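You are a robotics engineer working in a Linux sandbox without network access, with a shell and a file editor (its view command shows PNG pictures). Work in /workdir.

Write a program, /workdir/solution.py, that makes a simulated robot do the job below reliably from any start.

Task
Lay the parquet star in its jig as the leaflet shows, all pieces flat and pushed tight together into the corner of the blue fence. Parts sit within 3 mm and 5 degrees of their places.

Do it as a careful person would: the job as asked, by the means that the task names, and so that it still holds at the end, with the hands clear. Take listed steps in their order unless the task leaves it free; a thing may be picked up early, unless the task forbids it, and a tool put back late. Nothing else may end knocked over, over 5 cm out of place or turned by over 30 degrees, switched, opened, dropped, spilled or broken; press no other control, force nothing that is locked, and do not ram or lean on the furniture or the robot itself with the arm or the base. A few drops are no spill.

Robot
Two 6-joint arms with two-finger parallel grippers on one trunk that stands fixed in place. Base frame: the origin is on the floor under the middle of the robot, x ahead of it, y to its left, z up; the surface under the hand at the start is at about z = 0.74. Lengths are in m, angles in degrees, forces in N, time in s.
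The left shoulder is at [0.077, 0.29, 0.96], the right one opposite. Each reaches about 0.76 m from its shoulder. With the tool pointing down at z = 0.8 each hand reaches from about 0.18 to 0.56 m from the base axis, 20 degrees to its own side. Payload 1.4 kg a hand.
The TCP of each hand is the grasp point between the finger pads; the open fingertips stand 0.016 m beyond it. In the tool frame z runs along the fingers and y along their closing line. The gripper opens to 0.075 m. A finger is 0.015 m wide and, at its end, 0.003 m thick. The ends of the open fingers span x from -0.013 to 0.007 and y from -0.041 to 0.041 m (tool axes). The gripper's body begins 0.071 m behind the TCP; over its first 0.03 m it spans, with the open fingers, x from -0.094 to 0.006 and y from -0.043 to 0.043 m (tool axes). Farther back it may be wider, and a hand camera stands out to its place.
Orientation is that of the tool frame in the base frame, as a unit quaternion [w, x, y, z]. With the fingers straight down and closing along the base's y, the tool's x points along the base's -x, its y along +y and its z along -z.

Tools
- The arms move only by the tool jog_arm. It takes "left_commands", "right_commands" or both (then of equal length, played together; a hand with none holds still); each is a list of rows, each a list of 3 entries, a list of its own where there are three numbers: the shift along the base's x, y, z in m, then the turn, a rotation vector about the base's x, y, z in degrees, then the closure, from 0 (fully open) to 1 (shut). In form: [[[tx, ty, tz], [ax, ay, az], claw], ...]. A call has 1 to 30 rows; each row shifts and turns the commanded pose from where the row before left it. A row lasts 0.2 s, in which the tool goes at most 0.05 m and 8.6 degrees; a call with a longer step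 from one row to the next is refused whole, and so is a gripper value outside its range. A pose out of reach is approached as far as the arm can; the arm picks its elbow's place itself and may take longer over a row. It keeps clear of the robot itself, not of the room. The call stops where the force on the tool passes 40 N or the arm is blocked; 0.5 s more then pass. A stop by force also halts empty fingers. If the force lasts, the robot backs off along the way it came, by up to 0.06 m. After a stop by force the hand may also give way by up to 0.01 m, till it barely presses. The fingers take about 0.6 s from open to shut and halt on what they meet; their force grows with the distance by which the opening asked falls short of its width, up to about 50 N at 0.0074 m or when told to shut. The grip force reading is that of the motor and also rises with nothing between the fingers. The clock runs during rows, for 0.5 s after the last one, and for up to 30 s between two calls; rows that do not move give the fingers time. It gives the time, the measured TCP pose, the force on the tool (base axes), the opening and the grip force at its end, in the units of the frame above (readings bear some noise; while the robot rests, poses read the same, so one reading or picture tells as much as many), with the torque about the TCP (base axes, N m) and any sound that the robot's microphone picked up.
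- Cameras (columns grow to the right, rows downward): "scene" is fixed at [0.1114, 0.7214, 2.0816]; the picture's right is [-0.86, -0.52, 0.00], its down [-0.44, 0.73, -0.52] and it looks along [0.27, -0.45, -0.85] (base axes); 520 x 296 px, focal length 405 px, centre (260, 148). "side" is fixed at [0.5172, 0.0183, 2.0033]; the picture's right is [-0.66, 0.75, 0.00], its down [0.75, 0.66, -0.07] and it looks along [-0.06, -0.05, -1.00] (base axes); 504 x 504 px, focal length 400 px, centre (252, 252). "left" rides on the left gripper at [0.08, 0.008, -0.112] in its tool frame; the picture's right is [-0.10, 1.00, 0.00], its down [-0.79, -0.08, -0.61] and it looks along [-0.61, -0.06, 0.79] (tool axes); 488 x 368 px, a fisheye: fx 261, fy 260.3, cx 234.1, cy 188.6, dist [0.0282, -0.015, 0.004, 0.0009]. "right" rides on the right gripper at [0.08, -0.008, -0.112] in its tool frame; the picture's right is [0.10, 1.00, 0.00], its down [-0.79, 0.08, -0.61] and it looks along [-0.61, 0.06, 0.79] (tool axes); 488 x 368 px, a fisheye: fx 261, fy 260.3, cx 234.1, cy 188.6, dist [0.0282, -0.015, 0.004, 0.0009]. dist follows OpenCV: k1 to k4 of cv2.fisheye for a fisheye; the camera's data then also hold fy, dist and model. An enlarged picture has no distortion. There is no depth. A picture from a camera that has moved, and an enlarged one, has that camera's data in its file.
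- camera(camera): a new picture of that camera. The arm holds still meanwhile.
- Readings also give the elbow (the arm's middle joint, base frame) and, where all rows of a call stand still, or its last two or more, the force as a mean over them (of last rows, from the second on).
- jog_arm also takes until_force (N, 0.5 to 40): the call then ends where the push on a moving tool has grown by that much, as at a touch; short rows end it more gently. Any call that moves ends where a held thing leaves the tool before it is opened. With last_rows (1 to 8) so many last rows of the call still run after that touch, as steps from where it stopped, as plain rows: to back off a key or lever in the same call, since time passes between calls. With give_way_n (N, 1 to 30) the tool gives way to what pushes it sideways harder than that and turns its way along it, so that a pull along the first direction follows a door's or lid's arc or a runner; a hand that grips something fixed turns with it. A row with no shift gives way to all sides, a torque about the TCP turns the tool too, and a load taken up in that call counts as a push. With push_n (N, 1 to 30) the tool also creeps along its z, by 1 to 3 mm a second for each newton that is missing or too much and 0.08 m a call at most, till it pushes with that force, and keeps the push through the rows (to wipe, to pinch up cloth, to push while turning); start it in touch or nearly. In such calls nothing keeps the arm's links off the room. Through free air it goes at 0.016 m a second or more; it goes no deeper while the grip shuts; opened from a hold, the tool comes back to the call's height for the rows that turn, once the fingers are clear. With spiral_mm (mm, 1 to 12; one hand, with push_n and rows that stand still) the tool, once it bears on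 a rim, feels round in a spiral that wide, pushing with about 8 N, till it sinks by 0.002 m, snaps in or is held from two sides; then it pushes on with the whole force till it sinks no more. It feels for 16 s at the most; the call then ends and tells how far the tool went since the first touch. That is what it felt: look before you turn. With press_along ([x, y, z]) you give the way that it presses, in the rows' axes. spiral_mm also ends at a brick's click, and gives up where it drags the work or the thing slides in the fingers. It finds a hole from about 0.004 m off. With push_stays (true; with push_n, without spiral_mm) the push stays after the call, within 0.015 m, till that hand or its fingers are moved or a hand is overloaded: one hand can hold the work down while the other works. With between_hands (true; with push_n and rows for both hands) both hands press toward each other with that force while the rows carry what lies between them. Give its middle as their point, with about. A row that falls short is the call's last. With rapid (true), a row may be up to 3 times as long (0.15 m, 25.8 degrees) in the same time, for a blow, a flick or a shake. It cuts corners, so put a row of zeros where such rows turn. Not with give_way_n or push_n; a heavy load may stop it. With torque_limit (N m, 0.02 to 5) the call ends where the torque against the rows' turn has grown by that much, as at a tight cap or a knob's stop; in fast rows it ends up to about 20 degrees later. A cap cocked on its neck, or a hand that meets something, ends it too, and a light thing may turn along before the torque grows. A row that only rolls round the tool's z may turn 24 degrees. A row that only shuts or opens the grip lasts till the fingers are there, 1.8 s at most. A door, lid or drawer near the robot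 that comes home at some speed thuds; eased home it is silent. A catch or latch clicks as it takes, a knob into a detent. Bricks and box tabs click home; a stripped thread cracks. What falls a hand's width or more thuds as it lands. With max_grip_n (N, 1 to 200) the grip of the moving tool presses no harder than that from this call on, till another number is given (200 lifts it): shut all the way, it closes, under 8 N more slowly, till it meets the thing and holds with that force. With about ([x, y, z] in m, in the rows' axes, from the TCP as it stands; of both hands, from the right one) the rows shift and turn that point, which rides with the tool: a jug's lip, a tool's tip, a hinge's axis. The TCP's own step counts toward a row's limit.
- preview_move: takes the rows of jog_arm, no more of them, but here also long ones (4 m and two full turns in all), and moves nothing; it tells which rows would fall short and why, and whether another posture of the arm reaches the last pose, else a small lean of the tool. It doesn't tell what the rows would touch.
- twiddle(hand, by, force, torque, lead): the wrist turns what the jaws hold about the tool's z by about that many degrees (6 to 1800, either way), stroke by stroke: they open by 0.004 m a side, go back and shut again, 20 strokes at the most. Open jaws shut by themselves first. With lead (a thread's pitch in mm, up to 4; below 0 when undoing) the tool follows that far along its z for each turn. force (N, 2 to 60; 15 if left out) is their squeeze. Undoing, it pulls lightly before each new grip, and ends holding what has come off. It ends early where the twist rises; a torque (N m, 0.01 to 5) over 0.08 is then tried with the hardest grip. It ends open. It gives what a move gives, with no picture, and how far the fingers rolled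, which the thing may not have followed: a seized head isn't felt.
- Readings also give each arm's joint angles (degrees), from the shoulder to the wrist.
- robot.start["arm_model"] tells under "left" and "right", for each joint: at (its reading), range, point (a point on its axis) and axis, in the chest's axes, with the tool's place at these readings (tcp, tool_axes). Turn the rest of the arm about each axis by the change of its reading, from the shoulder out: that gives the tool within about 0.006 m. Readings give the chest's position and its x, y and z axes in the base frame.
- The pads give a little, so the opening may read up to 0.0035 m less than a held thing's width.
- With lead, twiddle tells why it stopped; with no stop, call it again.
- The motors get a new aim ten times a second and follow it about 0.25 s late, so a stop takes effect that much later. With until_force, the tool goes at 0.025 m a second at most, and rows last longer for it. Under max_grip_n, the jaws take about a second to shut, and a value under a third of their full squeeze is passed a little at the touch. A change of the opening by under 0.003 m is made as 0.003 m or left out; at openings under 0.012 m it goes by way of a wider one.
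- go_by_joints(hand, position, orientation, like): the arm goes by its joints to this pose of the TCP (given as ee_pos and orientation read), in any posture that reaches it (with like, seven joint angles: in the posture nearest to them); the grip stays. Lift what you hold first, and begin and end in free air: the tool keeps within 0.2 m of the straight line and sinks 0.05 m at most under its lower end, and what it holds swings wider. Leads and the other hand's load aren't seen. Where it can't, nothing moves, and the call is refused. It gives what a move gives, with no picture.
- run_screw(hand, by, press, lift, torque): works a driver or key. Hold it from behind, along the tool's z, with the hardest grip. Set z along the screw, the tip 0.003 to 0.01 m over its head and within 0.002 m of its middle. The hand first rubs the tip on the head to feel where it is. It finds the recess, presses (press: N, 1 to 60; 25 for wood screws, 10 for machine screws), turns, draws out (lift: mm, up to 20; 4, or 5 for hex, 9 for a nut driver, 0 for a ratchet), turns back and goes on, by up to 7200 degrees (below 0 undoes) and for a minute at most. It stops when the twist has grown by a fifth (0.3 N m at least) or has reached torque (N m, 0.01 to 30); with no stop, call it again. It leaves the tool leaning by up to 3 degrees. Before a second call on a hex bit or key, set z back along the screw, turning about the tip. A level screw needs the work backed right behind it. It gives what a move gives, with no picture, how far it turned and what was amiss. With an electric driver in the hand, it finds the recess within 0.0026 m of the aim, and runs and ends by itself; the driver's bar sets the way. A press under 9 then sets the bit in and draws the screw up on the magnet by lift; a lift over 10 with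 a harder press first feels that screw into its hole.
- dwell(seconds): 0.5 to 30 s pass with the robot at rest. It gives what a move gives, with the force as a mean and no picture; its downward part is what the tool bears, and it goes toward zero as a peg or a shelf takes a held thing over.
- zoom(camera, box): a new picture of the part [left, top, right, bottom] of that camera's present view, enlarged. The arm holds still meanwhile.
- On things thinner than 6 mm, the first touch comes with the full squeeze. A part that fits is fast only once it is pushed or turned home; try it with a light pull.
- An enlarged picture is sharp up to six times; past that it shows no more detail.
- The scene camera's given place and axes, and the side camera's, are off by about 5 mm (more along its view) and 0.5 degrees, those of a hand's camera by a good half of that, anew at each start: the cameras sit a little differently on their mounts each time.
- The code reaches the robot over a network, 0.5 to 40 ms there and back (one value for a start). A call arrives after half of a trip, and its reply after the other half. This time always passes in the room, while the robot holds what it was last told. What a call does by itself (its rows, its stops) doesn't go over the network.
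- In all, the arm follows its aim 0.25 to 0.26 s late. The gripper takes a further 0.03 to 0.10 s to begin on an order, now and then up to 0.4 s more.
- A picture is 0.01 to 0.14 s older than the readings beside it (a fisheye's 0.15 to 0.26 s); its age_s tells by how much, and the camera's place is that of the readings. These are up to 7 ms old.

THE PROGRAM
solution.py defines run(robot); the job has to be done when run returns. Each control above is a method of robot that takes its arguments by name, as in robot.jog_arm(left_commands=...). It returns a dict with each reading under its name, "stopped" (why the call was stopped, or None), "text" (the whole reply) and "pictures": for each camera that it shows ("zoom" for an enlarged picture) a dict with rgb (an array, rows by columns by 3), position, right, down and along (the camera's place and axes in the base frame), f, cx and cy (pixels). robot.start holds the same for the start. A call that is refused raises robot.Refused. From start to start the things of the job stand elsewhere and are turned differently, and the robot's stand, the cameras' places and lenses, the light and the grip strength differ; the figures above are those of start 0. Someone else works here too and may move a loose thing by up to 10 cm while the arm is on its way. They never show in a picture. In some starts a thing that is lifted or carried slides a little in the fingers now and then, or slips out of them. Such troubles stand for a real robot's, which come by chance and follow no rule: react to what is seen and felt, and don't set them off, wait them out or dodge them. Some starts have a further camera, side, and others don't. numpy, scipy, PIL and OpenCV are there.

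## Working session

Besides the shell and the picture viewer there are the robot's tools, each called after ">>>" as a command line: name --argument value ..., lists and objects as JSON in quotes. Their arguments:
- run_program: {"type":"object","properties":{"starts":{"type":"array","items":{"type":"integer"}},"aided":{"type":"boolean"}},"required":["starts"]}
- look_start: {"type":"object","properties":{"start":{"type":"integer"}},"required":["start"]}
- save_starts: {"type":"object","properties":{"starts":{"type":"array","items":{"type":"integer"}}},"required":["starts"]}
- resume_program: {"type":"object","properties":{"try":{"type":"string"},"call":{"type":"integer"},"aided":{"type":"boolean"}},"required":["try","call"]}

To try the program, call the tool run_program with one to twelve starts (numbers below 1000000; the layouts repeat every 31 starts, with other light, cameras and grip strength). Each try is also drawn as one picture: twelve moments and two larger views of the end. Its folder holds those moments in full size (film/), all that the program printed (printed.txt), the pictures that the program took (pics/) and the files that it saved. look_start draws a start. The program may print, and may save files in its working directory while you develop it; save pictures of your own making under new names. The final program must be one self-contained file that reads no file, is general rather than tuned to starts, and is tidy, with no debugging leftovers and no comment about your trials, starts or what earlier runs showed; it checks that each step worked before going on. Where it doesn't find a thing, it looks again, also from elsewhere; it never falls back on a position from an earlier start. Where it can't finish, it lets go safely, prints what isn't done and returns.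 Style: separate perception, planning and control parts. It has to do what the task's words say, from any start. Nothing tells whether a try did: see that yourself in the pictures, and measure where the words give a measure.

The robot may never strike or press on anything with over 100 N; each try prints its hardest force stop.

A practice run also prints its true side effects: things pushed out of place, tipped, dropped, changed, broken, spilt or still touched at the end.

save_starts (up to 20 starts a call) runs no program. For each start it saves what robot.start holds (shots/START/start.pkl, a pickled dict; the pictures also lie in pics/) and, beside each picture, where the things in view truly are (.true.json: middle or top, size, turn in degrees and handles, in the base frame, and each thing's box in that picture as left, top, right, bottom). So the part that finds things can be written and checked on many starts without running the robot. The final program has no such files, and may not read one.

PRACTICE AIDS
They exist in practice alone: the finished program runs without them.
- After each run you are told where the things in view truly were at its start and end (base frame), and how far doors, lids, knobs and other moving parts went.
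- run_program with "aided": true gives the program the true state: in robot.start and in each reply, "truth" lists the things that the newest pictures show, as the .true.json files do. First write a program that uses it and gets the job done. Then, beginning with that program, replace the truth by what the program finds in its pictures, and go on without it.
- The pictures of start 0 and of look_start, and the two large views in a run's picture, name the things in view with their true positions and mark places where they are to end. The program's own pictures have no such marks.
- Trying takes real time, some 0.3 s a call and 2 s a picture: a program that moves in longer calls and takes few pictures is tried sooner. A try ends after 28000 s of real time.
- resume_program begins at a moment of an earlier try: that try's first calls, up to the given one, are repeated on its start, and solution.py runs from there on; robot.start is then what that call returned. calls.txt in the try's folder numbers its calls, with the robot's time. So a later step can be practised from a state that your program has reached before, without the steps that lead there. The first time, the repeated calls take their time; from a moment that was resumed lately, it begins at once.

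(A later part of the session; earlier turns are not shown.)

```bash
cd /workdir; cat src/c_vision.py
```

```text
from b_robot import *

# ======================================================================================
# Perception: pictures, finding shapes in them, fitting their edges
# ======================================================================================

FAINT_EDGE = 0.08
COLOUR_SPREAD = np.array([0.5, 0.2, 0.24], np.float32)
PLAN_PIXEL = 2 * MM


def hidden(points, eye, planes):
    """Which points lie behind one of the convex solids given by planes (solid, plane, 4)."""
    if not len(planes):
        return np.zeros(len(points), bool)
    at_point = planes[..., :3] @ points.T + planes[..., 3:] + 0.3 * MM
    change = (planes[..., :3] @ eye + planes[..., 3] + 0.3 * MM)[..., None] - at_point
    crossing = -at_point / np.where(change == 0, 1e-12, change)
    enters = np.where(change < 0, crossing, 0).max(1)
    leaves = np.where(change < 0, 1, crossing).min(1)
    return (np.maximum(enters, 0) < np.minimum(leaves, 1)).any(0)


def likeness(colours, shape):
    """How much colours look like a shape's wood or paint, from 0 to 1."""
    return 1 / (1 + (((colours - shape.colour) / COLOUR_SPREAD) ** 2).sum(-1) ** 2 / 4)


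class View:
    """A picture with its lens. `camera` is where it was taken from, as far as that is known."""

    def __init__(self, picture):
        left, _, right = np.linalg.svd(np.stack([picture["right"], picture["down"], picture["along"]], 1))
        self.reported = self.camera = frame(picture["position"], left @ right)
        self.focal = np.array([picture["f"], picture.get("fy", picture["f"])])
        self.centre = np.array([picture["cx"], picture["cy"]]) - 0.5
        self.fisheye = picture["dist"] if picture.get("model") == "fisheye" else None
        self.size = np.array(picture["rgb"].shape[1::-1])
        red, green, blue = cv2.split(np.log(picture["rgb"].astype(np.float32) + 12))
        colours = np.dstack([(red + green + blue) / 3, 2.5 * (red - green), red + green - 2 * blue])
        self.colours = cv2.GaussianBlur(colours, (0, 0), 0.7)
        self.blockers = np.zeros((0, 6, 4))

    def pixels(self, local):
        """Pixel positions of points given in the camera's frame."""
        if self.fisheye is None:
            return local[..., :2] / np.maximum(local[..., 2:], 1e-4) * self.focal + self.centre
        off_axis = length(local[..., :2]) + 1e-12
        angle = np.arctan2(off_axis, local[..., 2])
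        radius = angle * np.polyval([*self.fisheye[::-1], 1], np.minimum(angle, 1.5) ** 2)
        return local[..., :2] * (radius / off_axis)[..., None] * self.focal + self.centre

    def local(self, points):
        return apply(inverse(self.camera), points)

    def sample(self, pixels):
        grid = pixels.astype(np.float32).reshape(len(pixels), -1, 2)
        values = cv2.remap(self.colours, grid, None, cv2.INTER_LINEAR, borderMode=cv2.BORDER_REPLICATE)
        return values.reshape(pixels.shape[:-1] + (3,))

    def shows(self, local, solids=()):
        """Which points of the camera's frame are in the picture and not behind a solid."""
        pixels = self.pixels(local)
        seen = ((pixels > 4) & (pixels < self.size - 5)).all(-1) & (local[:, 2] > 0.45 * length(local))
        seen[seen] = ~hidden(local[seen], np.zeros(3), np.concatenate([self.blockers, *solids]))
        return seen

    def nearest_edges(self, pixels, across, reach):
        """For each pixel the offset of the likeliest edge along `across`, and that edge's strength."""
        offsets = np.arange(-reach - 1.5, reach + 1.6, 0.5)
        sideways = across[:, None, None, ::-1] * (1, -1) * np.array([-1.5, 0, 1.5])[:, None]
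        profile = self.sample(pixels[:, None, None] + offsets[:, None, None] * across[:, None, None] + sideways).mean(2)
        step, offsets = length(profile[:, 4:] - profile[:, :-4]), offsets[3:-3]
        before, here, after = step[:, :-2], step[:, 1:-1], step[:, 2:]
        merit = ((here >= before) & (here > after)) * np.sqrt(here) * np.exp(-(offsets / reach) ** 2)
        best = np.arange(len(step)), merit.argmax(1)
        shift = (before - after)[best] / np.minimum((before - 2 * here + after)[best], -1e-6) / 4
        return offsets[best[1]] + np.clip(shift, -0.5, 0.5), here[best] * (merit[best] > 0)


class PlanView:
    """A rectangle of a view as seen from above at one height, in which flat tops are searched."""

    def __init__(self, view, low, high, height):
        self.origin = np.asarray(low, float)
        axes = [np.arange(a, b, PLAN_PIXEL) for a, b in zip(low, high)]
        self.grid = np.stack(np.meshgrid(*axes, indexing="ij"), -1)
        local = view.local(raised(self.grid, height))
        coarse = local[1::3, 1::3]
        seen = view.shows(coarse.reshape(-1, 3)).reshape(coarse.shape[:2])
        self.seen = cv2.resize(seen.astype(np.float32), local.shape[1::-1]) > 0.8
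        self.colours = cv2.GaussianBlur(view.sample(view.pixels(local)), (0, 0), 0.6)
        down, right = np.gradient(self.colours, axis=(0, 1))
        xx, xy, yy = (down * down).sum(2), (down * right).sum(2), (right * right).sum(2)
        grain = np.dstack([xx - yy, 2 * xy]) * (self.seen / (xx + yy + FAINT_EDGE**2))[..., None]
        self.grain = cv2.GaussianBlur(grain, (0, 0), 0.8).reshape(-1, 2)

    def best_poses(self, shape, allowed, yaws, count=1):
        """The poses, with the origin on an allowed pixel, at which a shape's top fits best."""
        width = self.seen.shape[1]
        colour = np.where(self.seen, likeness(self.colours, shape), 0.45).ravel()
        places = np.flatnonzero(allowed)[:, None]
        scores = []
        for yaw in yaws:
            rim, core = (np.rint(rotated(points, yaw) / PLAN_PIXEL).astype(int) @ (width, 1)
                         for points in (shape.rim, shape.core))
            wanted = direction(2 * (shape.rim_bearings + yaw)) * shape.rim_weights[:, None] / shape.rim_weights.sum()
            wanted = wanted.astype(np.float32).ravel()
            edges = self.grain.take(places + rim, 0, mode="clip").reshape(len(places), -1) @ wanted
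            scores.append(edges + 0.6 * colour.take(places + core, mode="clip").mean(1))
        scores = np.array(scores)
        poses = np.c_[self.grid.reshape(-1, 2)[places[:, 0]], np.asarray(yaws)[scores.argmax(0)]]
        scores, found = scores.max(0), []
        while len(found) < count and scores.max() > 0.55:
            found.append(poses[scores.argmax()])
            scores[length(poses[:, :2] - found[-1][:2]) < 12 * MM] = 0
        return found

    def likely_places(self, shape, free, most=1500):
        """The free pixels whose surroundings look most like the middle of such a piece."""
        colour = likeness(self.colours, shape) * (self.seen & free)
        inner = cv2.GaussianBlur(colour, (0, 0), 3)
        merit = (inner > 0.55) * (inner - 0.6 * cv2.blur(colour, (27, 27)))
        return merit > max(0.1, np.partition(merit.ravel(), -most)[-most])


@dataclass
class Edges:
    """Points on the edges of several bodies, each in the frame of the body that owns it."""
    points: np.ndarray
    tangents: np.ndarray
    weights: np.ndarray
    owners: np.ndarray

    @classmethod
    def visible(cls, view, shapes, frames, solids=()):
        """The edges that a view shows of shapes at these frames of the camera."""
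        solids = [*solids, *(shape.planes @ inverse(at) for shape, at in zip(shapes, frames))]
        parts = [(s.edge_points, s.edge_tangents, s.edge_weights, np.full(len(s.edge_points), i))
                 for i, s in enumerate(shapes)]
        edges = cls(*map(np.concatenate, zip(*parts)))
        return edges.select(view.shows(edges.moved(frames)[0], solids))

    def select(self, which):
        return Edges(self.points[which], self.tangents[which], self.weights[which], self.owners[which])

    def moved(self, frames):
        frames = np.asarray(frames)[self.owners]
        rotation = frames[:, :3, :3]
        return (np.einsum("nij,nj->ni", rotation, self.points) + frames[:, :3, 3],
                np.einsum("nij,nj->ni", rotation, self.tangents))

    def drawn(self, view, frames):
        """The points in the camera's frame, their pixels, and the edges' normals in the picture."""
        local, tangents = self.moved(frames)
        pixels = view.pixels(local)
        run = view.pixels(local + 1e-4 * tangents) - pixels
        return local, pixels, run[:, ::-1] * (1, -1) / (length(run)[:, None] + 1e-12)

    def support(self, view, frames):
        """For each point, how clearly the picture has an edge right there, from 0 to 1."""
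        local, pixels, across = self.drawn(view, frames)
        offset, strength = view.nearest_edges(pixels, across, 2)
        slack = 0.9 + 0.4 * MM * view.focal[0] / length(local)
        return strength**2 / (strength**2 + FAINT_EDGE**2) / (1 + (offset / slack) ** 4)

    def rate(self, view, frames):
        """The mean support of one body's edges at each of many frames."""
        count = len(self.points)
        copies = self.select(np.tile(np.arange(count), len(frames)))
        copies.owners = np.repeat(np.arange(len(frames)), count)
        return copies.support(view, frames).reshape(len(frames), count) @ self.weights / self.weights.sum()


def fit_edges(view, edges, model, mean, covariance, reaches, start=None, guide=None):
    """Updates a Gaussian estimate of parameters so that modelled edges meet those of the picture.

    model(parameters) gives the bodies' frames in the camera's frame, also for a stack of
    parameter vectors. Each round looks for edges within its reach in pixels. With `guide`, the edges are drawn to these frames instead.
    """
    state = (mean if start is None else start).copy()
    prior = np.linalg.inv(covariance)
    for reach in reaches:
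        frames = model(state)
        local, pixels, across = edges.drawn(view, frames)
        if guide is None:
            offset, strength = view.nearest_edges(pixels, across, reach)
        else:
            offset, strength = ((edges.drawn(view, guide)[1] - pixels) * across).sum(1), 1.0
        slope = np.stack([((view.pixels(local + 1e-6 * e) - pixels) * across).sum(1) for e in np.eye(3)], 1) / 1e-6
        moves = (model(state + 1e-6 * np.eye(len(state))) - frames) @ inverse(frames) / 1e-6
        twists = moves[:, :, [0, 1, 2, 2, 0, 1], [3, 3, 3, 1, 2, 0]].transpose(1, 2, 0)
        jacobian = np.einsum("ni,nik->nk", np.c_[slope, np.cross(local, slope)], twists[edges.owners])
        noise = np.hypot(0.4, 0.2 * MM * view.focal[0] / length(local)) * max(1, reach / 4)
        trust = edges.weights * strength**2 / (strength**2 + FAINT_EDGE**2) / noise**2
        step = np.zeros(len(state))
        for width in (6, 3, 2, 1.5, 1.5):
            weights = trust / (1 + ((offset - jacobian @ step) / (width * noise)) ** 2) ** 2
            information = prior + jacobian.T @ (jacobian * weights[:, None])
            step = np.linalg.solve(information, jacobian.T @ (weights * offset) + prior @ (mean - state))
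        state += step
    return state, np.linalg.inv(information)


def refine_pose(view, shape, pose, level, solids):
    """Fits a lying shape to the picture's edges near pose."""
    def model(state):
        return (inverse(view.camera) @ lying(state, level))[..., None, :, :]

    edges = Edges.visible(view, [shape], model(pose), solids)
    if len(edges.points) < 12:
        return pose
    return fit_edges(view, edges, model, pose, np.diag([5 * MM, 5 * MM, 6 * DEG]) ** 2, (4, 3))[0]


def slide_strip(view, pose, level, solids, reach):
    """Shifts a strip along its length to where its ends show best; gives how well they do."""
    edges = Edges.visible(view, [STRIP], [inverse(view.camera) @ lying(pose, level)], solids)
    ends = edges.select(abs(edges.tangents[:, 1]) > 0.5)
    if len(ends.points) < 4:
        return pose, 0.0
    poses = compose(pose, np.outer(np.arange(-reach, reach, 1.5 * MM), (1, 0, 0)))
    rates = ends.rate(view, inverse(view.camera) @ lying(poses, level))
    return poses[rates.argmax()], rates.max()


def fit_piece(view, shape, pose, level, solids):
    """Like refine_pose, but a strip may also lie farther along or the other way round."""
    pose = refine_pose(view, shape, pose, level, solids)
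    if shape is not STRIP:
        return pose
    pose, _ = max((slide_strip(view, pose + flip * HALF_TURN, level, solids, 45 * MM) for flip in (0, 1)), key=lambda fit: fit[1])
    return refine_pose(view, shape, pose, level, solids)


def appraise(view, shape, local, solids):
    """The share of a shape's top that is in view, and how well the picture bears it out there."""
    core = apply(local, raised(shape.core, shape.height))
    seen = view.shows(core, solids)
    edges = Edges.visible(view, [shape], [local], solids)
    if seen.sum() < 3 or len(edges.points) < 10:
        return 0.0, 0.0
    support = edges.support(view, [local])
    outline = np.average(support, weights=edges.weights)
    return seen.mean(), outline * np.sqrt(likeness(view.sample(view.pixels(core[seen])), shape).mean())
```

```bash
cd /workdir; cat src/d_world.py
```

```text
from c_vision import *

# ======================================================================================
# Perception: the estimate of where the arms and the things truly are
# ======================================================================================

# Per arm: joint offsets and gains, sag under load, the tool's length, camera mount, shoulder
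# mount, passing joint errors, and the noise of one picture's pose.
OFFSETS, GAINS, SAG, STRETCH, MOUNT, BASE, PASSING, JITTER = (
    slice(a, b) for a, b in itertools.pairwise((0, 6, 12, 15, 16, 22, 28, 34, 40)))
ARM_SPREAD = np.r_[[2 * DEG] * 6, [0.01] * 6, 0.02, 0.02, 0.06, 5 * MM, [3 * MM] * 3, [0.3 * DEG] * 3,
                   [8 * MM] * 3, [0.3 * DEG] * 3, [0.15 * DEG] * 3, [0.3 * DEG] * 3, [0.5 * MM] * 3, [0.1 * DEG] * 3]
USUAL_JOINTS = np.array([0, 20, 90, 60, 90, 0]) * DEG
UNSURE = np.array([10 * MM, 10 * MM, 10 * DEG])
TABLE_AREA = np.array([(0.12, -0.76), (0.92, 0.76)])
SURE_SCORE, FAIR_SCORE = 0.62, 0.45


def joint_errors(joints, parameters):
    """By how much the joints truly stand beyond their readings."""
    _, lift, elbow, bend, _, _ = np.moveaxis(joints, -1, 0)
    levers = np.sin(np.stack([lift, lift + elbow - ELBOW_STRAIGHT, lift + elbow + bend], -1)) * (0.85, 0.5, 0.16)
    errors = parameters[..., OFFSETS] + parameters[..., PASSING] + parameters[..., GAINS] * (joints - USUAL_JOINTS)
    errors[..., 1:4] += parameters[..., SAG] * np.cumsum(levers[..., ::-1], -1)[..., ::-1]
    return errors


def mountings(hand, parameters):
    """The errors of an arm's frames at its two ends."""
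    return (frame(shoulder(hand)) @ nudge(parameters[..., BASE]) @ frame(-shoulder(hand)),
            frame(parameters[..., STRETCH] * (0, 0, 1)))


def true_tool(hand, joints, parameters):
    base, end = mountings(hand, parameters)
    return base @ forward(hand, joints + joint_errors(joints, parameters)) @ end


def camera_on_hand(view, mount, opening):
    """The error of a hand camera's mount and its covariance, from the fingers' outline."""
    lines = [along((line + (0, opening / 2, 0)) * (1, side, 1), 2 * MM) for line in FINGER_OUTLINE for side in (1, -1)]
    points, tangents, legs = map(np.concatenate, zip(*lines))
    edges = Edges(points, tangents, np.where(legs < 3 * MM, 3.0, 0.4), np.zeros(len(legs), int))

    def model(state):
        return inverse(mount @ nudge(state))[..., None, :, :]

    shifts = [np.r_[x, y, 0, 0, 0, 0] * MM for x in range(-8, 9) for y in range(-8, 9)]
    start = max(shifts, key=lambda shift: edges.support(view, model(shift)) @ edges.weights)
    return fit_edges(view, edges, model, np.zeros(6), np.diag(ARM_SPREAD[MOUNT] ** 2), (4, 3, 2), start)


class Thing:
    """The jig or a piece. Its pose is part of the world's state."""

    def __init__(self, world, shape):
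        self.world, self.shape = world, shape
        self.index = len(world.state) + np.arange(3)
        self.level = TABLE
        self.present = True
        self.in_hand = False
        self.score = 0.0
        self.sightings = 0
        self.seen_at = -1

    @property
    def pose(self):
        return self.world.state[self.index]

    @property
    def frame(self):
        return lying(self.pose, self.level)

    @property
    def outline(self):
        return placed(self.shape.outline, self.pose)


@dataclass
class Load:
    """A piece in a hand, with its frame in that of the tool."""
    piece: Thing
    grasp: np.ndarray
    score: float = 0.0

    @property
    def corners(self):
        return apply(self.grasp, raised(self.piece.shape.outline, 0))


class Leaflet:
    """The leaflet behind the jig, which the hands must not touch. It shows as a bright plate."""

    def __init__(self):
        self.places = np.array(list(itertools.product(np.arange(70, 141, 7) * MM, np.arange(-200, 1, 7) * MM,
                                                      np.arange(-12, 13, 2.4) * DEG)))
        self.evidence = -1e-3 * length(self.places - self.places.mean(0))
        rim, tangents, _ = along(np.array([(-1, 0.4), (-1, 0), (1, 0), (1, 0.4)]) * (LEAFLET_WIDTH / 2, LEAFLET_HEIGHT), 0.022)
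        inward = tangents[:, ::-1] * (-5 * MM, 5 * MM)
        across, up = np.vstack([rim + inward, rim - inward]).T
        self.probes = np.c_[up * np.cos(LEAFLET_SLOPE), across, 5 * MM + up * np.sin(LEAFLET_SLOPE)]

    def watch(self, view, jig):
        local = apply(inverse(view.camera) @ lying(compose(jig.pose, self.places), TABLE), self.probes)
        seen = view.shows(local.reshape(-1, 3)).reshape(len(local), 2, -1).all(1)
        inner, outer = view.sample(view.pixels(local))[..., 0].reshape(len(local), 2, -1).swapaxes(0, 1)
        self.evidence += (np.tanh((inner - np.maximum(outer, -0.1)) / 0.25) * seen).sum(1)

    def outline(self, jig):
        pose = compose(jig.pose, self.places[self.evidence.argmax()])
        return placed(box(-10 * MM, 0.2, -LEAFLET_WIDTH / 2 - 4 * MM, LEAFLET_WIDTH / 2 + 4 * MM), pose)

    def planes(self, jig):
        outline = self.outline(jig)
        face = np.r_[normals(outline)[3] * np.sin(LEAFLET_SLOPE), np.cos(LEAFLET_SLOPE)]
        return np.vstack([prism_planes(outline, 0, TABLE + LEAFLET_HEIGHT), np.r_[face, -face @ raised(outline[0], TABLE + 5 * MM)]])


class World:
    """One Kalman filter over both arms' errors and the poses of all things found so far."""

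    def __init__(self, start):
        self.state = np.zeros(2 * len(ARM_SPREAD))
        self.covariance = np.diag(np.tile(ARM_SPREAD, 2) ** 2)
        self.arms = dict(zip(HANDS, np.arange(len(self.state)).reshape(2, -1)))
        self.mounts, self.last_joints, self.white, self.spots = {}, {}, {}, []
        self.jig, self.leaflet, self.pieces, self.pictures = None, Leaflet(), [], 0
        for hand in HANDS:
            tool = read_tool(start, hand)
            self.mounts[hand] = inverse(tool) @ View(start["pictures"][hand]).reported
            self.last_joints[hand] = backward(hand, tool)

    # ---- the arms

    def tool(self, hand, reading):
        """Where the tool truly is when it reads as this frame."""
        return true_tool(hand, backward(hand, reading), self.state[self.arms[hand]])

    def joints_for(self, hand, tools):
        """The joint readings at which the tool truly is at these frames."""
        parameters = self.state[self.arms[hand]]
        base, end = mountings(hand, parameters)
        wanted = backward(hand, inverse(base) @ tools @ inverse(end))
        return wanted - joint_errors(wanted - joint_errors(wanted, parameters), parameters)

    def camera(self, hand, joints, parameters):
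        return (true_tool(hand, joints, parameters) @ self.mounts[hand]
                @ nudge(parameters[..., MOUNT] + parameters[..., JITTER]))

    def calibrate_mount(self, hand, view, opening):
        self.restart(self.arms[hand][MOUNT], *camera_on_hand(view, self.mounts[hand], opening))

    def restart(self, index, mean, covariance):
        self.state[index] = mean
        self.covariance[index], self.covariance[:, index] = 0, 0
        self.covariance[np.ix_(index, index)] = covariance

    def arm_moved(self, hand, joints):
        """Lets the passing errors of the last picture fade with the way that the arm has gone."""
        index = self.arms[hand][PASSING]
        kept = 0.9 * np.exp(-np.linalg.norm(joints - self.last_joints[hand]) / 0.6)
        self.state[index] *= kept
        self.covariance[index] *= kept
        self.covariance[:, index] *= kept
        self.covariance[index, index] += (1 - kept**2) * ARM_SPREAD[PASSING] ** 2
        self.restart(self.arms[hand][JITTER], 0, np.diag(ARM_SPREAD[JITTER] ** 2))
        self.last_joints[hand] = joints

    # ---- the things

    @property
    def things(self):
        return [thing for thing in [self.jig, *self.pieces] if thing and thing.present]

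    @property
    def work_area(self):
        """A polygon that lies on the table for certain, as it spans what has been seen lying there."""
        return cv2.convexHull(np.float32(self.spots))[:, 0].astype(float)

    def note_area(self):
        self.spots += [corner for piece in self.pieces if piece.present for corner in piece.outline]
        self.spots += list(placed(BOARD_OUTLINE, self.jig.pose))

    def level_at(self, point):
        return BOARD if self.jig and outside(point, placed(BOARD_OUTLINE, self.jig.pose)) < 0 else TABLE

    def add(self, shape):
        thing = Thing(self, shape)
        self.state, self.covariance = np.pad(self.state, (0, 3)), np.pad(self.covariance, (0, 3))
        if shape is JIG:
            self.jig = thing
        else:
            self.pieces.append(thing)
        return thing

    def put(self, thing, pose, spread=UNSURE):
        """Notes that a thing now lies about here."""
        self.restart(thing.index, pose, np.diag(spread**2))
        thing.level = TABLE if thing is self.jig else self.level_at(pose[:2])
        thing.present, thing.in_hand = True, False

    def loosen(self, thing, spread):
        self.covariance[thing.index, thing.index] += spread**2

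    def find_held(self, view, shape, grasp):
        """Where in the tool's frame a view shows the piece that was gripped at `grasp`."""
        def model(state):
            return (inverse(view.mount) @ nudge(state) @ grasp)[..., None, :, :]

        def support(state):
            return np.average(edges.support(view, model(state)), weights=edges.weights)

        edges = Edges.visible(view, [shape], model(np.zeros(6)))
        spread = np.array([5 * MM, 0.7 * MM, 5 * MM, 1 * DEG, 6 * DEG, 1 * DEG])
        tries = [spread * (x, 0, z, 0, swing, 0) for x, z in itertools.product(np.arange(-2, 2.1, 0.4), repeat=2)
                 for swing in (-1, 0, 1)]
        start = max(tries, key=lambda state: support(state) - 0.02 * length(state / spread))
        state, _ = fit_edges(view, edges, model, np.zeros(6), np.diag(spread**2), (5, 4, 3), start)
        return nudge(state) @ grasp, support(state)

    def solids(self, view, but=None):
        return [thing.shape.planes @ inverse(thing.frame) @ view.camera for thing in self.things if thing is not but]

    def appraise(self, view, thing):
        return appraise(view, thing.shape, inverse(view.camera) @ thing.frame, self.solids(view, but=thing))

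    # ---- taking in a picture

    def observe(self, hand, view, reading, opening, load=None):
        """Updates the arm's errors, its load and the things in view from one picture of its camera."""
        joints = backward(hand, reading)
        self.arm_moved(hand, joints)
        self.pictures += 1
        parameters = self.state[self.arms[hand]]
        view.camera = self.camera(hand, joints, parameters)
        view.mount = self.mounts[hand] @ nudge(parameters[MOUNT])
        view.blockers = gripper_planes(opening) @ view.mount
        if load:
            grasp, load.score = self.find_held(view, load.piece.shape, load.grasp)
            load.grasp = grasp if load.score > FAIR_SCORE else load.grasp
            planes = (load.piece.shape.planes - (0, 0, 0, 3 * MM)) @ inverse(load.grasp) @ view.mount
            view.blockers = np.concatenate([view.blockers, planes])
        self.balance_colours(hand, view)
        if self.jig is None and not self.discover_jig(view):
            return
        before = self.state.copy(), self.covariance.copy(), view.camera
        for widen in (0, 10):
            jitter = self.arms[hand][JITTER]
            self.covariance[jitter, jitter] += (widen * ARM_SPREAD[JITTER]) ** 2
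            self.align(hand, view, joints, self.match(hand, view))
            verdicts = {thing: self.appraise(view, thing) for thing in self.nearby(view)}
            scores = [score for share, score in verdicts.values() if share > 0.3]
            if not scores or np.percentile(scores, 70) > FAIR_SCORE + 0.05:
                break
            self.state, self.covariance, view.camera = (part.copy() for part in before)
        self.judge(view, verdicts)
        self.discover_pieces(view)

    def balance_colours(self, hand, view):
        """Shifts a view's colours so that the bare table is zero."""
        grid = np.stack(np.meshgrid(np.arange(0.27, 0.72, 0.008), np.arange(-0.6, 0.6, 0.008)), -1).reshape(-1, 2)
        for thing in self.things:
            grid = grid[outside(grid, placed(BOARD_OUTLINE, thing.pose) if thing is self.jig else thing.outline) > 0.02]
        local = view.local(raised(grid, TABLE))
        local = local[view.shows(local) & (length(local) < 0.55)]
        if len(local) > 250 or hand not in self.white:
            colours = view.sample(view.pixels(local))
            greyest = colours[colours[:, 1:].sum(1) <= np.percentile(colours[:, 1:].sum(1), 60)]
            white = np.median(greyest, 0)
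            self.white[hand] = 0.5 * (white + self.white.get(hand, white))
        view.colours = view.colours - self.white[hand]

    def search(self, view, shape, pose, level, reach, swing):
        """The best fit of a shape within reach and swing of a pose, if there is any."""
        margin = reach + shape.radius + 8 * MM
        plan = PlanView(view, pose[:2] - margin, pose[:2] + margin, level + shape.height)
        step = min(4 * DEG, 4 * MM / shape.radius)
        yaws = pose[2] + step * np.arange(-round(swing / step), round(swing / step) + 1)
        allowed = length(plan.grid - pose[:2]) < reach
        if reach > 40 * MM:
            allowed[::2] = allowed[:, ::2] = False
        found = plan.best_poses(shape, allowed, yaws)
        return found[0] if found else None

    def discover_jig(self, view):
        pose = self.search(view, JIG, np.array([0.61, 0.1, 0]), TABLE, 0.22, 8 * DEG)
        if pose is None or appraise(view, JIG, inverse(view.camera) @ lying(refine_pose(view, JIG, pose, TABLE, []), TABLE), [])[1] < 0.3:
            return False
        self.put(self.add(JIG), pose, np.array([0.1, 0.1, 10 * DEG]))
        return True

    def doubt(self, hand, thing):
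        """The spread of a thing's pose as a hand's camera will see it."""
        index = np.r_[self.arms[hand], thing.index]
        states = self.state[index] + 1e-6 * np.eye(len(index) + 1, len(index))
        cameras = self.camera(hand, self.last_joints[hand], states[:, :-3])
        seen = flat_pose(cameras[-1] @ inverse(cameras) @ lying(states[:, -3:], thing.level))
        slope = wrap(seen[:-1] - seen[-1]).T / 1e-6
        return np.sqrt(np.diag(slope @ self.covariance[np.ix_(index, index)] @ slope.T))

    def nearby(self, view):
        """The things that are near enough to a view's camera, and in its picture, to be measured."""
        cores = {thing: view.local(apply(thing.frame, raised(thing.shape.core, thing.shape.height))) for thing in self.things}
        return [thing for thing, core in cores.items() if length(core).min() < 0.48 and view.shows(core).mean() > 0.25]

    def match(self, hand, view):
        """For each known thing in view, the pose near the expected one at which it shows."""
        matches = {}
        for thing in self.nearby(view):
            spread = self.doubt(hand, thing)
            pose = self.search(view, thing.shape, thing.pose, thing.level, min(4 * MM + 3 * spread[:2].max(), 0.08),
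                               min(2 * DEG + 2.5 * spread[2], 30 * DEG))
            if pose is not None:
                matches[thing] = pose
        return matches

    def align(self, hand, view, joints, matches):
        """The Kalman update, from the edges of the matched things."""
        if not matches:
            return
        arm, things = self.arms[hand], list(matches)
        index = np.concatenate([arm] + [thing.index for thing in things])
        levels, shapes = [thing.level for thing in things], [thing.shape for thing in things]

        def model(state):
            poses = state[..., len(arm):].reshape(state.shape[:-1] + (-1, 3))
            return inverse(self.camera(hand, joints, state[..., :len(arm)]))[..., None, :, :] @ lying(poses, levels)

        mean, covariance = self.state[index], self.covariance[np.ix_(index, index)]
        guide = inverse(view.camera) @ lying(list(matches.values()), levels)
        edges = Edges.visible(view, shapes, guide)
        rough, _ = fit_edges(view, edges, model, mean, covariance, (60, 30, 12), guide=guide)
        state, narrowed = fit_edges(view, Edges.visible(view, shapes, model(rough)), model, mean, covariance,
                                    (5, 4, 3, 2), rough)
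        gain = np.linalg.solve(covariance, self.covariance[index]).T
        self.state = self.state + gain @ (state - mean)
        self.covariance = self.covariance - gain @ (covariance - narrowed) @ gain.T
        self.covariance = (self.covariance + self.covariance.T) / 2
        view.camera = self.camera(hand, joints, self.state[arm])

    def judge(self, view, verdicts):
        """Notes which things the view bears out, follows those that have shifted, drops those gone."""
        for thing, (share, score) in verdicts.items():
            if thing is not self.jig and share > 0.5 and score < max(SURE_SCORE, thing.score - 0.15):
                score = self.follow(view, thing, score)
            if share > 0.3 and score > FAIR_SCORE:
                thing.score, thing.seen_at = score, self.pictures
                thing.sightings += 1
            elif share > 0.6 and length(thing.frame[:3, 3] - view.camera[:3, 3]) < 0.4 and thing is not self.jig:
                thing.present, thing.score = False, score

    def follow(self, view, piece, score):
        """Moves a piece to a pose close by that fits the view clearly better; gives its score."""
        pose = self.search(view, piece.shape, piece.pose, piece.level, 16 * MM, 20 * DEG)
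        if pose is not None:
            solids = self.solids(view, but=piece)
            pose = refine_pose(view, piece.shape, pose, piece.level, solids)
            share, better = appraise(view, piece.shape, inverse(view.camera) @ lying(pose, piece.level), solids)
            if share > 0.4 and better > max(score + 0.1, FAIR_SCORE + 0.05):
                self.put(piece, pose, UNSURE / 4)
                return better
        return score

    def discover_pieces(self, view):
        """Searches the part of the view that no known thing explains for pieces."""
        eye = view.camera[:2, 3]
        low, high = np.maximum(eye - 0.36, TABLE_AREA[0]), np.minimum(eye + 0.36, TABLE_AREA[1])
        for level in (TABLE, BOARD):
            board = placed(BOARD_OUTLINE, self.jig.pose)
            if level == BOARD:
                low, high = np.maximum(low, board.min(0) - 0.04), np.minimum(high, board.max(0) + 0.04)
            if (high - low).min() < 0.06:
                continue
            plan = PlanView(view, low, high, level + THICKNESS)
            free = (outside(plan.grid, board) < 0) == (level == BOARD)
            free &= length(raised(plan.grid, level) - view.camera[:3, 3]) < 0.46
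            for piece in self.pieces:
                if piece.present:
                    free &= outside(plan.grid, piece.outline) > 2 * MM
            for shape in PIECE_SHAPES:
                self.discover(view, plan, free, shape, level)

    def discover(self, view, plan, free, shape, level):
        kin = [piece for piece in self.pieces if piece.shape is shape]
        if sum(piece.present and (piece.seen_at == self.pictures or length(piece.pose[:2] - view.camera[:2, 3]) > 0.5)
               for piece in kin) >= PIECES_PER_SHAPE:
            return
        places = plan.likely_places(shape, free)
        if not places.any():
            return
        candidates = []
        for pose in plan.best_poses(shape, places, np.arange(0, shape.period, min(6 * DEG, 6 * MM / shape.radius)), 6):
            pose = fit_piece(view, shape, pose, level, self.solids(view))
            share, score = appraise(view, shape, inverse(view.camera) @ lying(pose, level), self.solids(view))
            if share > 0.7 and score > SURE_SCORE:
                candidates.append((score, pose))
        for score, pose in sorted(candidates, key=lambda candidate: -candidate[0]):
            outline = placed(shape.outline, pose)
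            if any(piece.present and gap(outline, piece.outline) < -3 * MM for piece in self.pieces):
                continue
            piece = self.identify(shape, pose)
            self.put(piece, pose, UNSURE / 2)
            piece.score, piece.seen_at = score, self.pictures
            piece.sightings += 1

    def identify(self, shape, pose):
        """The piece that has turned up at pose: one that was lost or not seen, or else a new one."""
        kin = [piece for piece in self.pieces if piece.shape is shape]
        lost = [piece for piece in kin if not piece.present and not piece.in_hand]
        if lost:
            return min(lost, key=lambda piece: length(piece.pose[:2] - pose[:2]))
        unseen = [piece for piece in kin if piece.present and piece.seen_at < self.pictures]
        if len(kin) >= PIECES_PER_SHAPE and unseen:
            return min(unseen, key=lambda piece: length(piece.pose[:2] - pose[:2]))
        return self.add(shape)
```

```bash
cd /workdir; cat src/b_robot.py src/e_slide.py
```

```text
from a_geometry import *

# ======================================================================================
# The robot's shape: arm kinematics and the gripper
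# ======================================================================================

HANDS = {"left": 1, "right": -1}
SHOULDER_OFFSET, UPPER_ARM, FOREARM, WRIST = 0.02, 0.264, 0.2523, 0.0739
ELBOW_STRAIGHT = 13.76 * DEG
WRIST_TO_TCP = np.array([0.044, 0, 0.1663])
JOINT_LOW = np.array([-120, -80, 27, -83, 8, -112]) * DEG
JOINT_HIGH = np.array([120, 110, 168, 83, 172, 112]) * DEG

MAX_OPENING = 75 * MM
TIP = 16 * MM
# A finger's sections from the tip back: z, x of its back, x of its camera side, thickness.
FINGER = np.array([(16, -6.5, 6, 2.3), (-11, -27, 6, 7.1), (-50, -58, 6, 24), (-70, -94, 6, 28)]) * MM
# The lines (x, y beyond the pad, z) along which the hand's camera sees a finger's outline.
FINGER_OUTLINE = [np.array(line) * MM for line in ([(5.5, 2.5, 14), (5.5, 7.1, -11), (5.5, 16, -32)],
                                                   [(-7.2, 0, 14), (-19.9, 0, -1), (-42.4, 0, -36)],
                                                   [(5.6, 0, 15), (5.6, 2, 15)])]
# Boxes (x0, x1, y0, y1, z0, z1) round the finger rail, the motor and the camera.
GRIPPER_BOXES = np.array([(-94, 8, -52, 52, -88, -53), (-76, -12, -32, 32, -170, -88),
                          (74, 102, -22, 22, -136, -108)]) * MM


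def shoulder(hand):
    return np.array([0.06, 0.3 * HANDS[hand], 0.96])


def forward(hand, joints):
    """The tool frames for these joint angles."""
    side = HANDS[hand]
    swing, lift, elbow, bend, sway, roll = np.moveaxis(joints, -1, 0)
    forearm, pitch = lift + elbow - ELBOW_STRAIGHT, lift + elbow + bend
    out = SHOULDER_OFFSET + UPPER_ARM * np.sin(lift) + FOREARM * np.sin(forearm) + WRIST * np.sin(pitch)
    up = UPPER_ARM * np.cos(lift) + FOREARM * np.cos(forearm) + WRIST * np.cos(pitch)
    wrist = shoulder(hand) + np.stack([out * np.cos(swing), -side * out * np.sin(swing), up], -1)
    rotation = turn(2, -side * swing) @ turn(1, pitch) @ turn(0, side * (np.pi / 2 - sway)) @ turn(2, -side * roll)
    return frame(wrist + rotation @ WRIST_TO_TCP, rotation)


def backward(hand, tools):
    """The joint angles for these tool frames, elbow up. Out of reach, the elbow is straight."""
    side = HANDS[hand]
    wrist = tools[..., :3, 3] - tools[..., :3, :3] @ WRIST_TO_TCP - shoulder(hand)
    azimuth = bearing(wrist)
    local = turn(2, -azimuth) @ tools[..., :3, :3]
    pitch = np.arctan2(local[..., 0, 2], local[..., 2, 2]) % (2 * np.pi)
    local = turn(1, -pitch) @ local
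    sway = np.arctan2(-local[..., 1, 2], local[..., 2, 2])
    roll = np.arctan2(-local[..., 0, 1], local[..., 0, 0])
    out = length(wrist[..., :2]) - SHOULDER_OFFSET - WRIST * np.sin(pitch)
    up = wrist[..., 2] - WRIST * np.cos(pitch)
    fold = np.arccos(np.clip((out**2 + up**2 - UPPER_ARM**2 - FOREARM**2) / (2 * UPPER_ARM * FOREARM), -1, 1))
    lift = np.arctan2(out, up) - np.arctan2(FOREARM * np.sin(fold), UPPER_ARM + FOREARM * np.cos(fold))
    elbow = fold + ELBOW_STRAIGHT
    return np.stack([-side * azimuth, lift, elbow, pitch - lift - elbow, np.pi / 2 - side * sway, -side * roll], -1)


def joint_room(joints):
    """The angle left to the nearest joint limit; negative if out of reach."""
    return np.minimum(joints - JOINT_LOW, JOINT_HIGH - joints).min(-1)


def posture(tip, heading, tilt=0.0, roll=0.0):
    """The fingertips are at tip and point down but for a tilt toward heading. At no roll the
    camera looks along the heading and the fingers close across it."""
    return np.stack(np.broadcast_arrays(*np.moveaxis(np.asarray(tip, float), -1, 0), heading, tilt, roll), -1)


def tool_frame(postures):
    rotation = turn(2, postures[..., 3]) @ turn(1, np.pi - postures[..., 4]) @ turn(2, postures[..., 5])
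    return frame(postures[..., :3] - TIP * rotation[..., 2], rotation)


def upright_posture(tool):
    """A tool frame's posture, with no roll wherever the fingers close nearly level."""
    pointing = tool[:3, 2]
    heading = bearing(tool[:3, 1]) - np.pi / 2 if abs(tool[2, 1]) < 0.15 else bearing(pointing)
    tilt = np.arctan2(pointing[:2] @ direction(heading), -pointing[2])
    rest = (turn(2, heading) @ turn(1, np.pi - tilt)).T @ tool[:3, :3]
    return posture(fingertips(tool), heading, tilt, bearing(rest[:, 0]))


def fingertips(tools):
    return tools[..., :3, 3] + TIP * tools[..., :3, 2]


def read_tool(reading, hand):
    w, *axis = reading[hand + "_orientation"]
    size = max(np.linalg.norm(axis), 1e-12)
    return frame(reading[hand + "_ee_pos"], cv2.Rodrigues(np.array(axis) / size * 2 * np.arctan2(size, w))[0])


def finger_corners(opening):
    """The corners of the fingers' sections in the tool frame, as (finger, section, corner, xyz)."""
    corners = np.array([[(back, 0, z), (front, 0, z), (front, thick, z), (back, FINGER[0, 3], z)]
                        for z, back, front, thick in FINGER])
    corners = corners + np.multiply.outer(opening, (0, 0.5, 0))[..., None, None, :]
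    return np.stack([corners, corners * (1, -1, 1)], -4)


def finger_prints(postures, openings, level):
    """Quadrilaterals round what the fingers have below a level, and whether they have any."""
    tools = tool_frame(postures)[..., None, None, :, :]
    tips, roots = np.moveaxis(apply(tools, finger_corners(openings)[..., :2, :, :]), -3, 0)
    share = np.clip((level - tips[..., 2:]) / np.maximum(roots[..., 2:] - tips[..., 2:], MM), 0, 1.6)
    points = np.concatenate([tips, tips + share * (roots - tips)], -2)
    ways = direction(postures[..., 3, None, None] + np.array([45, 135, 225, 315]) * DEG)
    extent = ways @ points[..., :2].swapaxes(-1, -2) - (points[..., None, :, 2] > level + 1e-6)
    corners = np.take_along_axis(points[..., :2], extent.argmax(-1)[..., None], -2)
    return corners + 0.1 * MM * ways, tips[..., 2].min(-1) < level


def box_points(x0, x1, y0, y1, z0, z1):
    sides = [np.linspace(a, b, 2 + int((b - a) / 0.025)) for a, b in ((x0, x1), (y0, y1), (z0, z1))]
    return np.array([p for p in itertools.product(*sides) if p[0] == x1 or p[1] in (y0, y1) or p[2] == z1])


BODY_POINTS = np.vstack([box_points(*part) for part in GRIPPER_BOXES])
HULL_POINTS = np.vstack([list(itertools.product(*part.reshape(3, 2))) for part in GRIPPER_BOXES]
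                        + [finger_corners(MAX_OPENING)[:, 0].reshape(-1, 3)])


def gripper_planes(opening, margin=2 * MM):
    """Six planes round each part of the gripper that hides things from its camera."""
    parts = [prism_planes(box(-0.1, 0.012, -0.075, 0.075), -0.2, -0.062)]
    for side, (near, far) in itertools.product((1, -1), zip(FINGER[:2], FINGER[[1, 3]])):
        slope = (far - near) / (far[0] - near[0])
        back, outer = near[1] - slope[1] * near[0], near[3] - slope[3] * near[0]
        parts.append([(0, 0, 1, -near[0]), (0, 0, -1, far[0]), (1, 0, 0, -near[2]), (0, -side, 0, opening / 2),
                      (-1, 0, slope[1], back), (0, side, -slope[3], -outer - opening / 2)])
    return np.array(parts, float) - (0, 0, 0, margin)
from d_world import *

# ======================================================================================
# Planning: how pieces slide when the fingertips push them
# ======================================================================================

SLIDE_STEP = 2 * MM
WOOD_FRICTION, FINGER_FRICTION = 0.5, 0.6
FINGER_MOBILITY = 0.3
LONGEST_STRETCH = 5 * MM


def contacts(first, second):
    """For pairs of quadrilaterals: their gap, the normal toward the second, and the two points
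    at which they meet first, with the gaps there."""
    rows = np.arange(len(first))
    both = np.stack([first, second], 1)
    across = normals(both)
    apart = ((across @ both[:, ::-1].swapaxes(-1, -2)).min(-1) - (across * both).sum(-1)).reshape(-1, 8)
    side, face = np.divmod(apart.argmax(1), 4)
    normal, start = across[rows, side, face], both[rows, side, face]
    facing = (across[rows, 1 - side] * normal[:, None]).sum(-1).argmin(1)
    ends = both[rows[:, None], 1 - side[:, None], (facing[:, None] + (0, 1)) % 4]
    span = length(both[rows, side, (face + 1) % 4] - start)[:, None]
    run = cross(normal[:, None], ends - start[:, None])
    kept = np.clip(run, 0, span)
    share = (kept - run[:, :1]) / np.minimum(run[:, 1:] - run[:, :1], -1e-9)
    points = ends[:, :1] + np.clip(share, 0, 1)[..., None] * (ends[:, 1:] - ends[:, :1])
    gaps = ((points - start[:, None]) * normal[:, None]).sum(-1) + (abs(share - 0.5) > 0.502)
    return apart.max(1), normal * (1 - 2 * side)[:, None], points, gaps


def contact_forces(jacobian, mobility, slack, friction, forces, rounds=40):
    """Normal and frictional forces that keep the contacts from closing further."""
    response = (jacobian.multiply(mobility) @ jacobian.T).tocsr()
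    rate = 1 / (abs(response) @ np.ones(len(slack)) + 1e-9)
    ahead, count = forces, len(friction)
    for _ in range(rounds):
        new = ahead - rate * (response @ ahead + slack)
        new[:count] = np.maximum(new[:count], 0)
        new[count:] = np.clip(new[count:], -friction * new[:count], friction * new[:count])
        ahead, forces = new + 0.8 * (new - forces), new
    return forces


def slide(shapes, poses, walls, prints, ways, steps, grippiness=1.0):
    """Simulates pushes side by side and gives the poses as (push, step, piece, pose).

    Each push moves a pair of finger prints, held by a spring, along its way.
    """
    pushes, count = len(ways), len(shapes)
    outlines = np.array([shape.outline for shape in shapes] + list(walls))
    local = np.concatenate([np.broadcast_to(outlines, (pushes,) + outlines.shape), prints], 1)
    bodies = count + 2
    owner = np.r_[np.arange(count), [count] * len(walls), count + 1, count + 1].astype(int)
    state = np.tile(np.vstack([poses, np.zeros((2, 3))]), (pushes, 1, 1))
    mobility = [SQUARE.area / shape.area * np.array([1, 1, (0.52 * shape.radius) ** -2]) for shape in shapes]
    mobility = np.tile(np.r_[np.ravel(mobility), 0, 0, 0, FINGER_MOBILITY, FINGER_MOBILITY, 0], pushes)
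    radii = np.array([shape.radius for shape in shapes] + [0, 0])
    first, second = np.array([(i, j) for i, j in itertools.combinations(range(len(owner)), 2)
                              if owner[i] != owner[j]]).T
    by_finger = owner[second] == count + 1
    friction = np.where(by_finger, FINGER_FRICTION, WOOD_FRICTION) * np.broadcast_to(grippiness, pushes)[:, None]
    resting = placed(local[0], state[0, owner])
    at_rest = np.where(by_finger, 0, gap(resting[first], resting[second]))
    apart, overlap = np.tile(at_rest, (pushes, 1)), np.minimum(at_rest, 0)
    awake = np.tile(np.arange(bodies) == count + 1, (pushes, 1))
    forces = np.zeros((2, pushes, len(first), 2))
    history = [state[:, :count]]
    for step in range(1, steps + 1):
        push, pair = np.nonzero((apart < 2 * SLIDE_STEP) & (awake[:, owner[first]] | awake[:, owner[second]]))
        corners = [placed(local[push, part[pair]], state[push, owner[part[pair]]]) for part in (first, second)]
        apart[push, pair], normal, points, gaps = contacts(*corners)
        row, end = np.nonzero(gaps < 2 * SLIDE_STEP)
        push, pair = push[row], pair[row]
        meeting = owner[np.c_[first[pair], second[pair]]]
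        levers = points[row, end, None] - state[push[:, None], meeting, :2]
        axes = np.stack([normal[row], normal[row, ::-1] * (-1, 1)])[:, :, None] * np.array([[-1], [1]])
        entries = np.concatenate([axes, cross(levers, axes)[..., None]], -1)
        columns = np.broadcast_to(3 * (bodies * push[:, None] + meeting)[..., None] + np.arange(3), entries.shape)
        jacobian = sparse.csr_matrix((entries.ravel(), columns.ravel(), np.arange(0, entries.size + 1, 6)),
                                     shape=(2 * len(row), state.size))
        move = np.zeros_like(state)
        stretch = step * SLIDE_STEP * ways - state[:, -1, :2]
        move[:, -1, :2] = stretch * np.minimum(1, LONGEST_STRETCH / length(stretch))[:, None]
        slack = jacobian @ move.ravel() + np.r_[gaps[row, end] - overlap[pair], np.zeros(len(row))]
        found = contact_forces(jacobian, mobility, slack, friction[push, pair], forces[:, push, pair, end].ravel())
        forces[:] = 0
        forces[:, push, pair, end] = found.reshape(2, -1)
        move += (mobility * (jacobian.T @ found)).reshape(state.shape)
        state = state + move
        swept = length(move[..., :2]) + abs(move[..., 2]) * radii
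        awake |= swept > 0.02 * MM
        apart -= swept[:, owner[first]] + swept[:, owner[second]]
        history.append(state[:, :count])
    return np.stack(history, 1)
```

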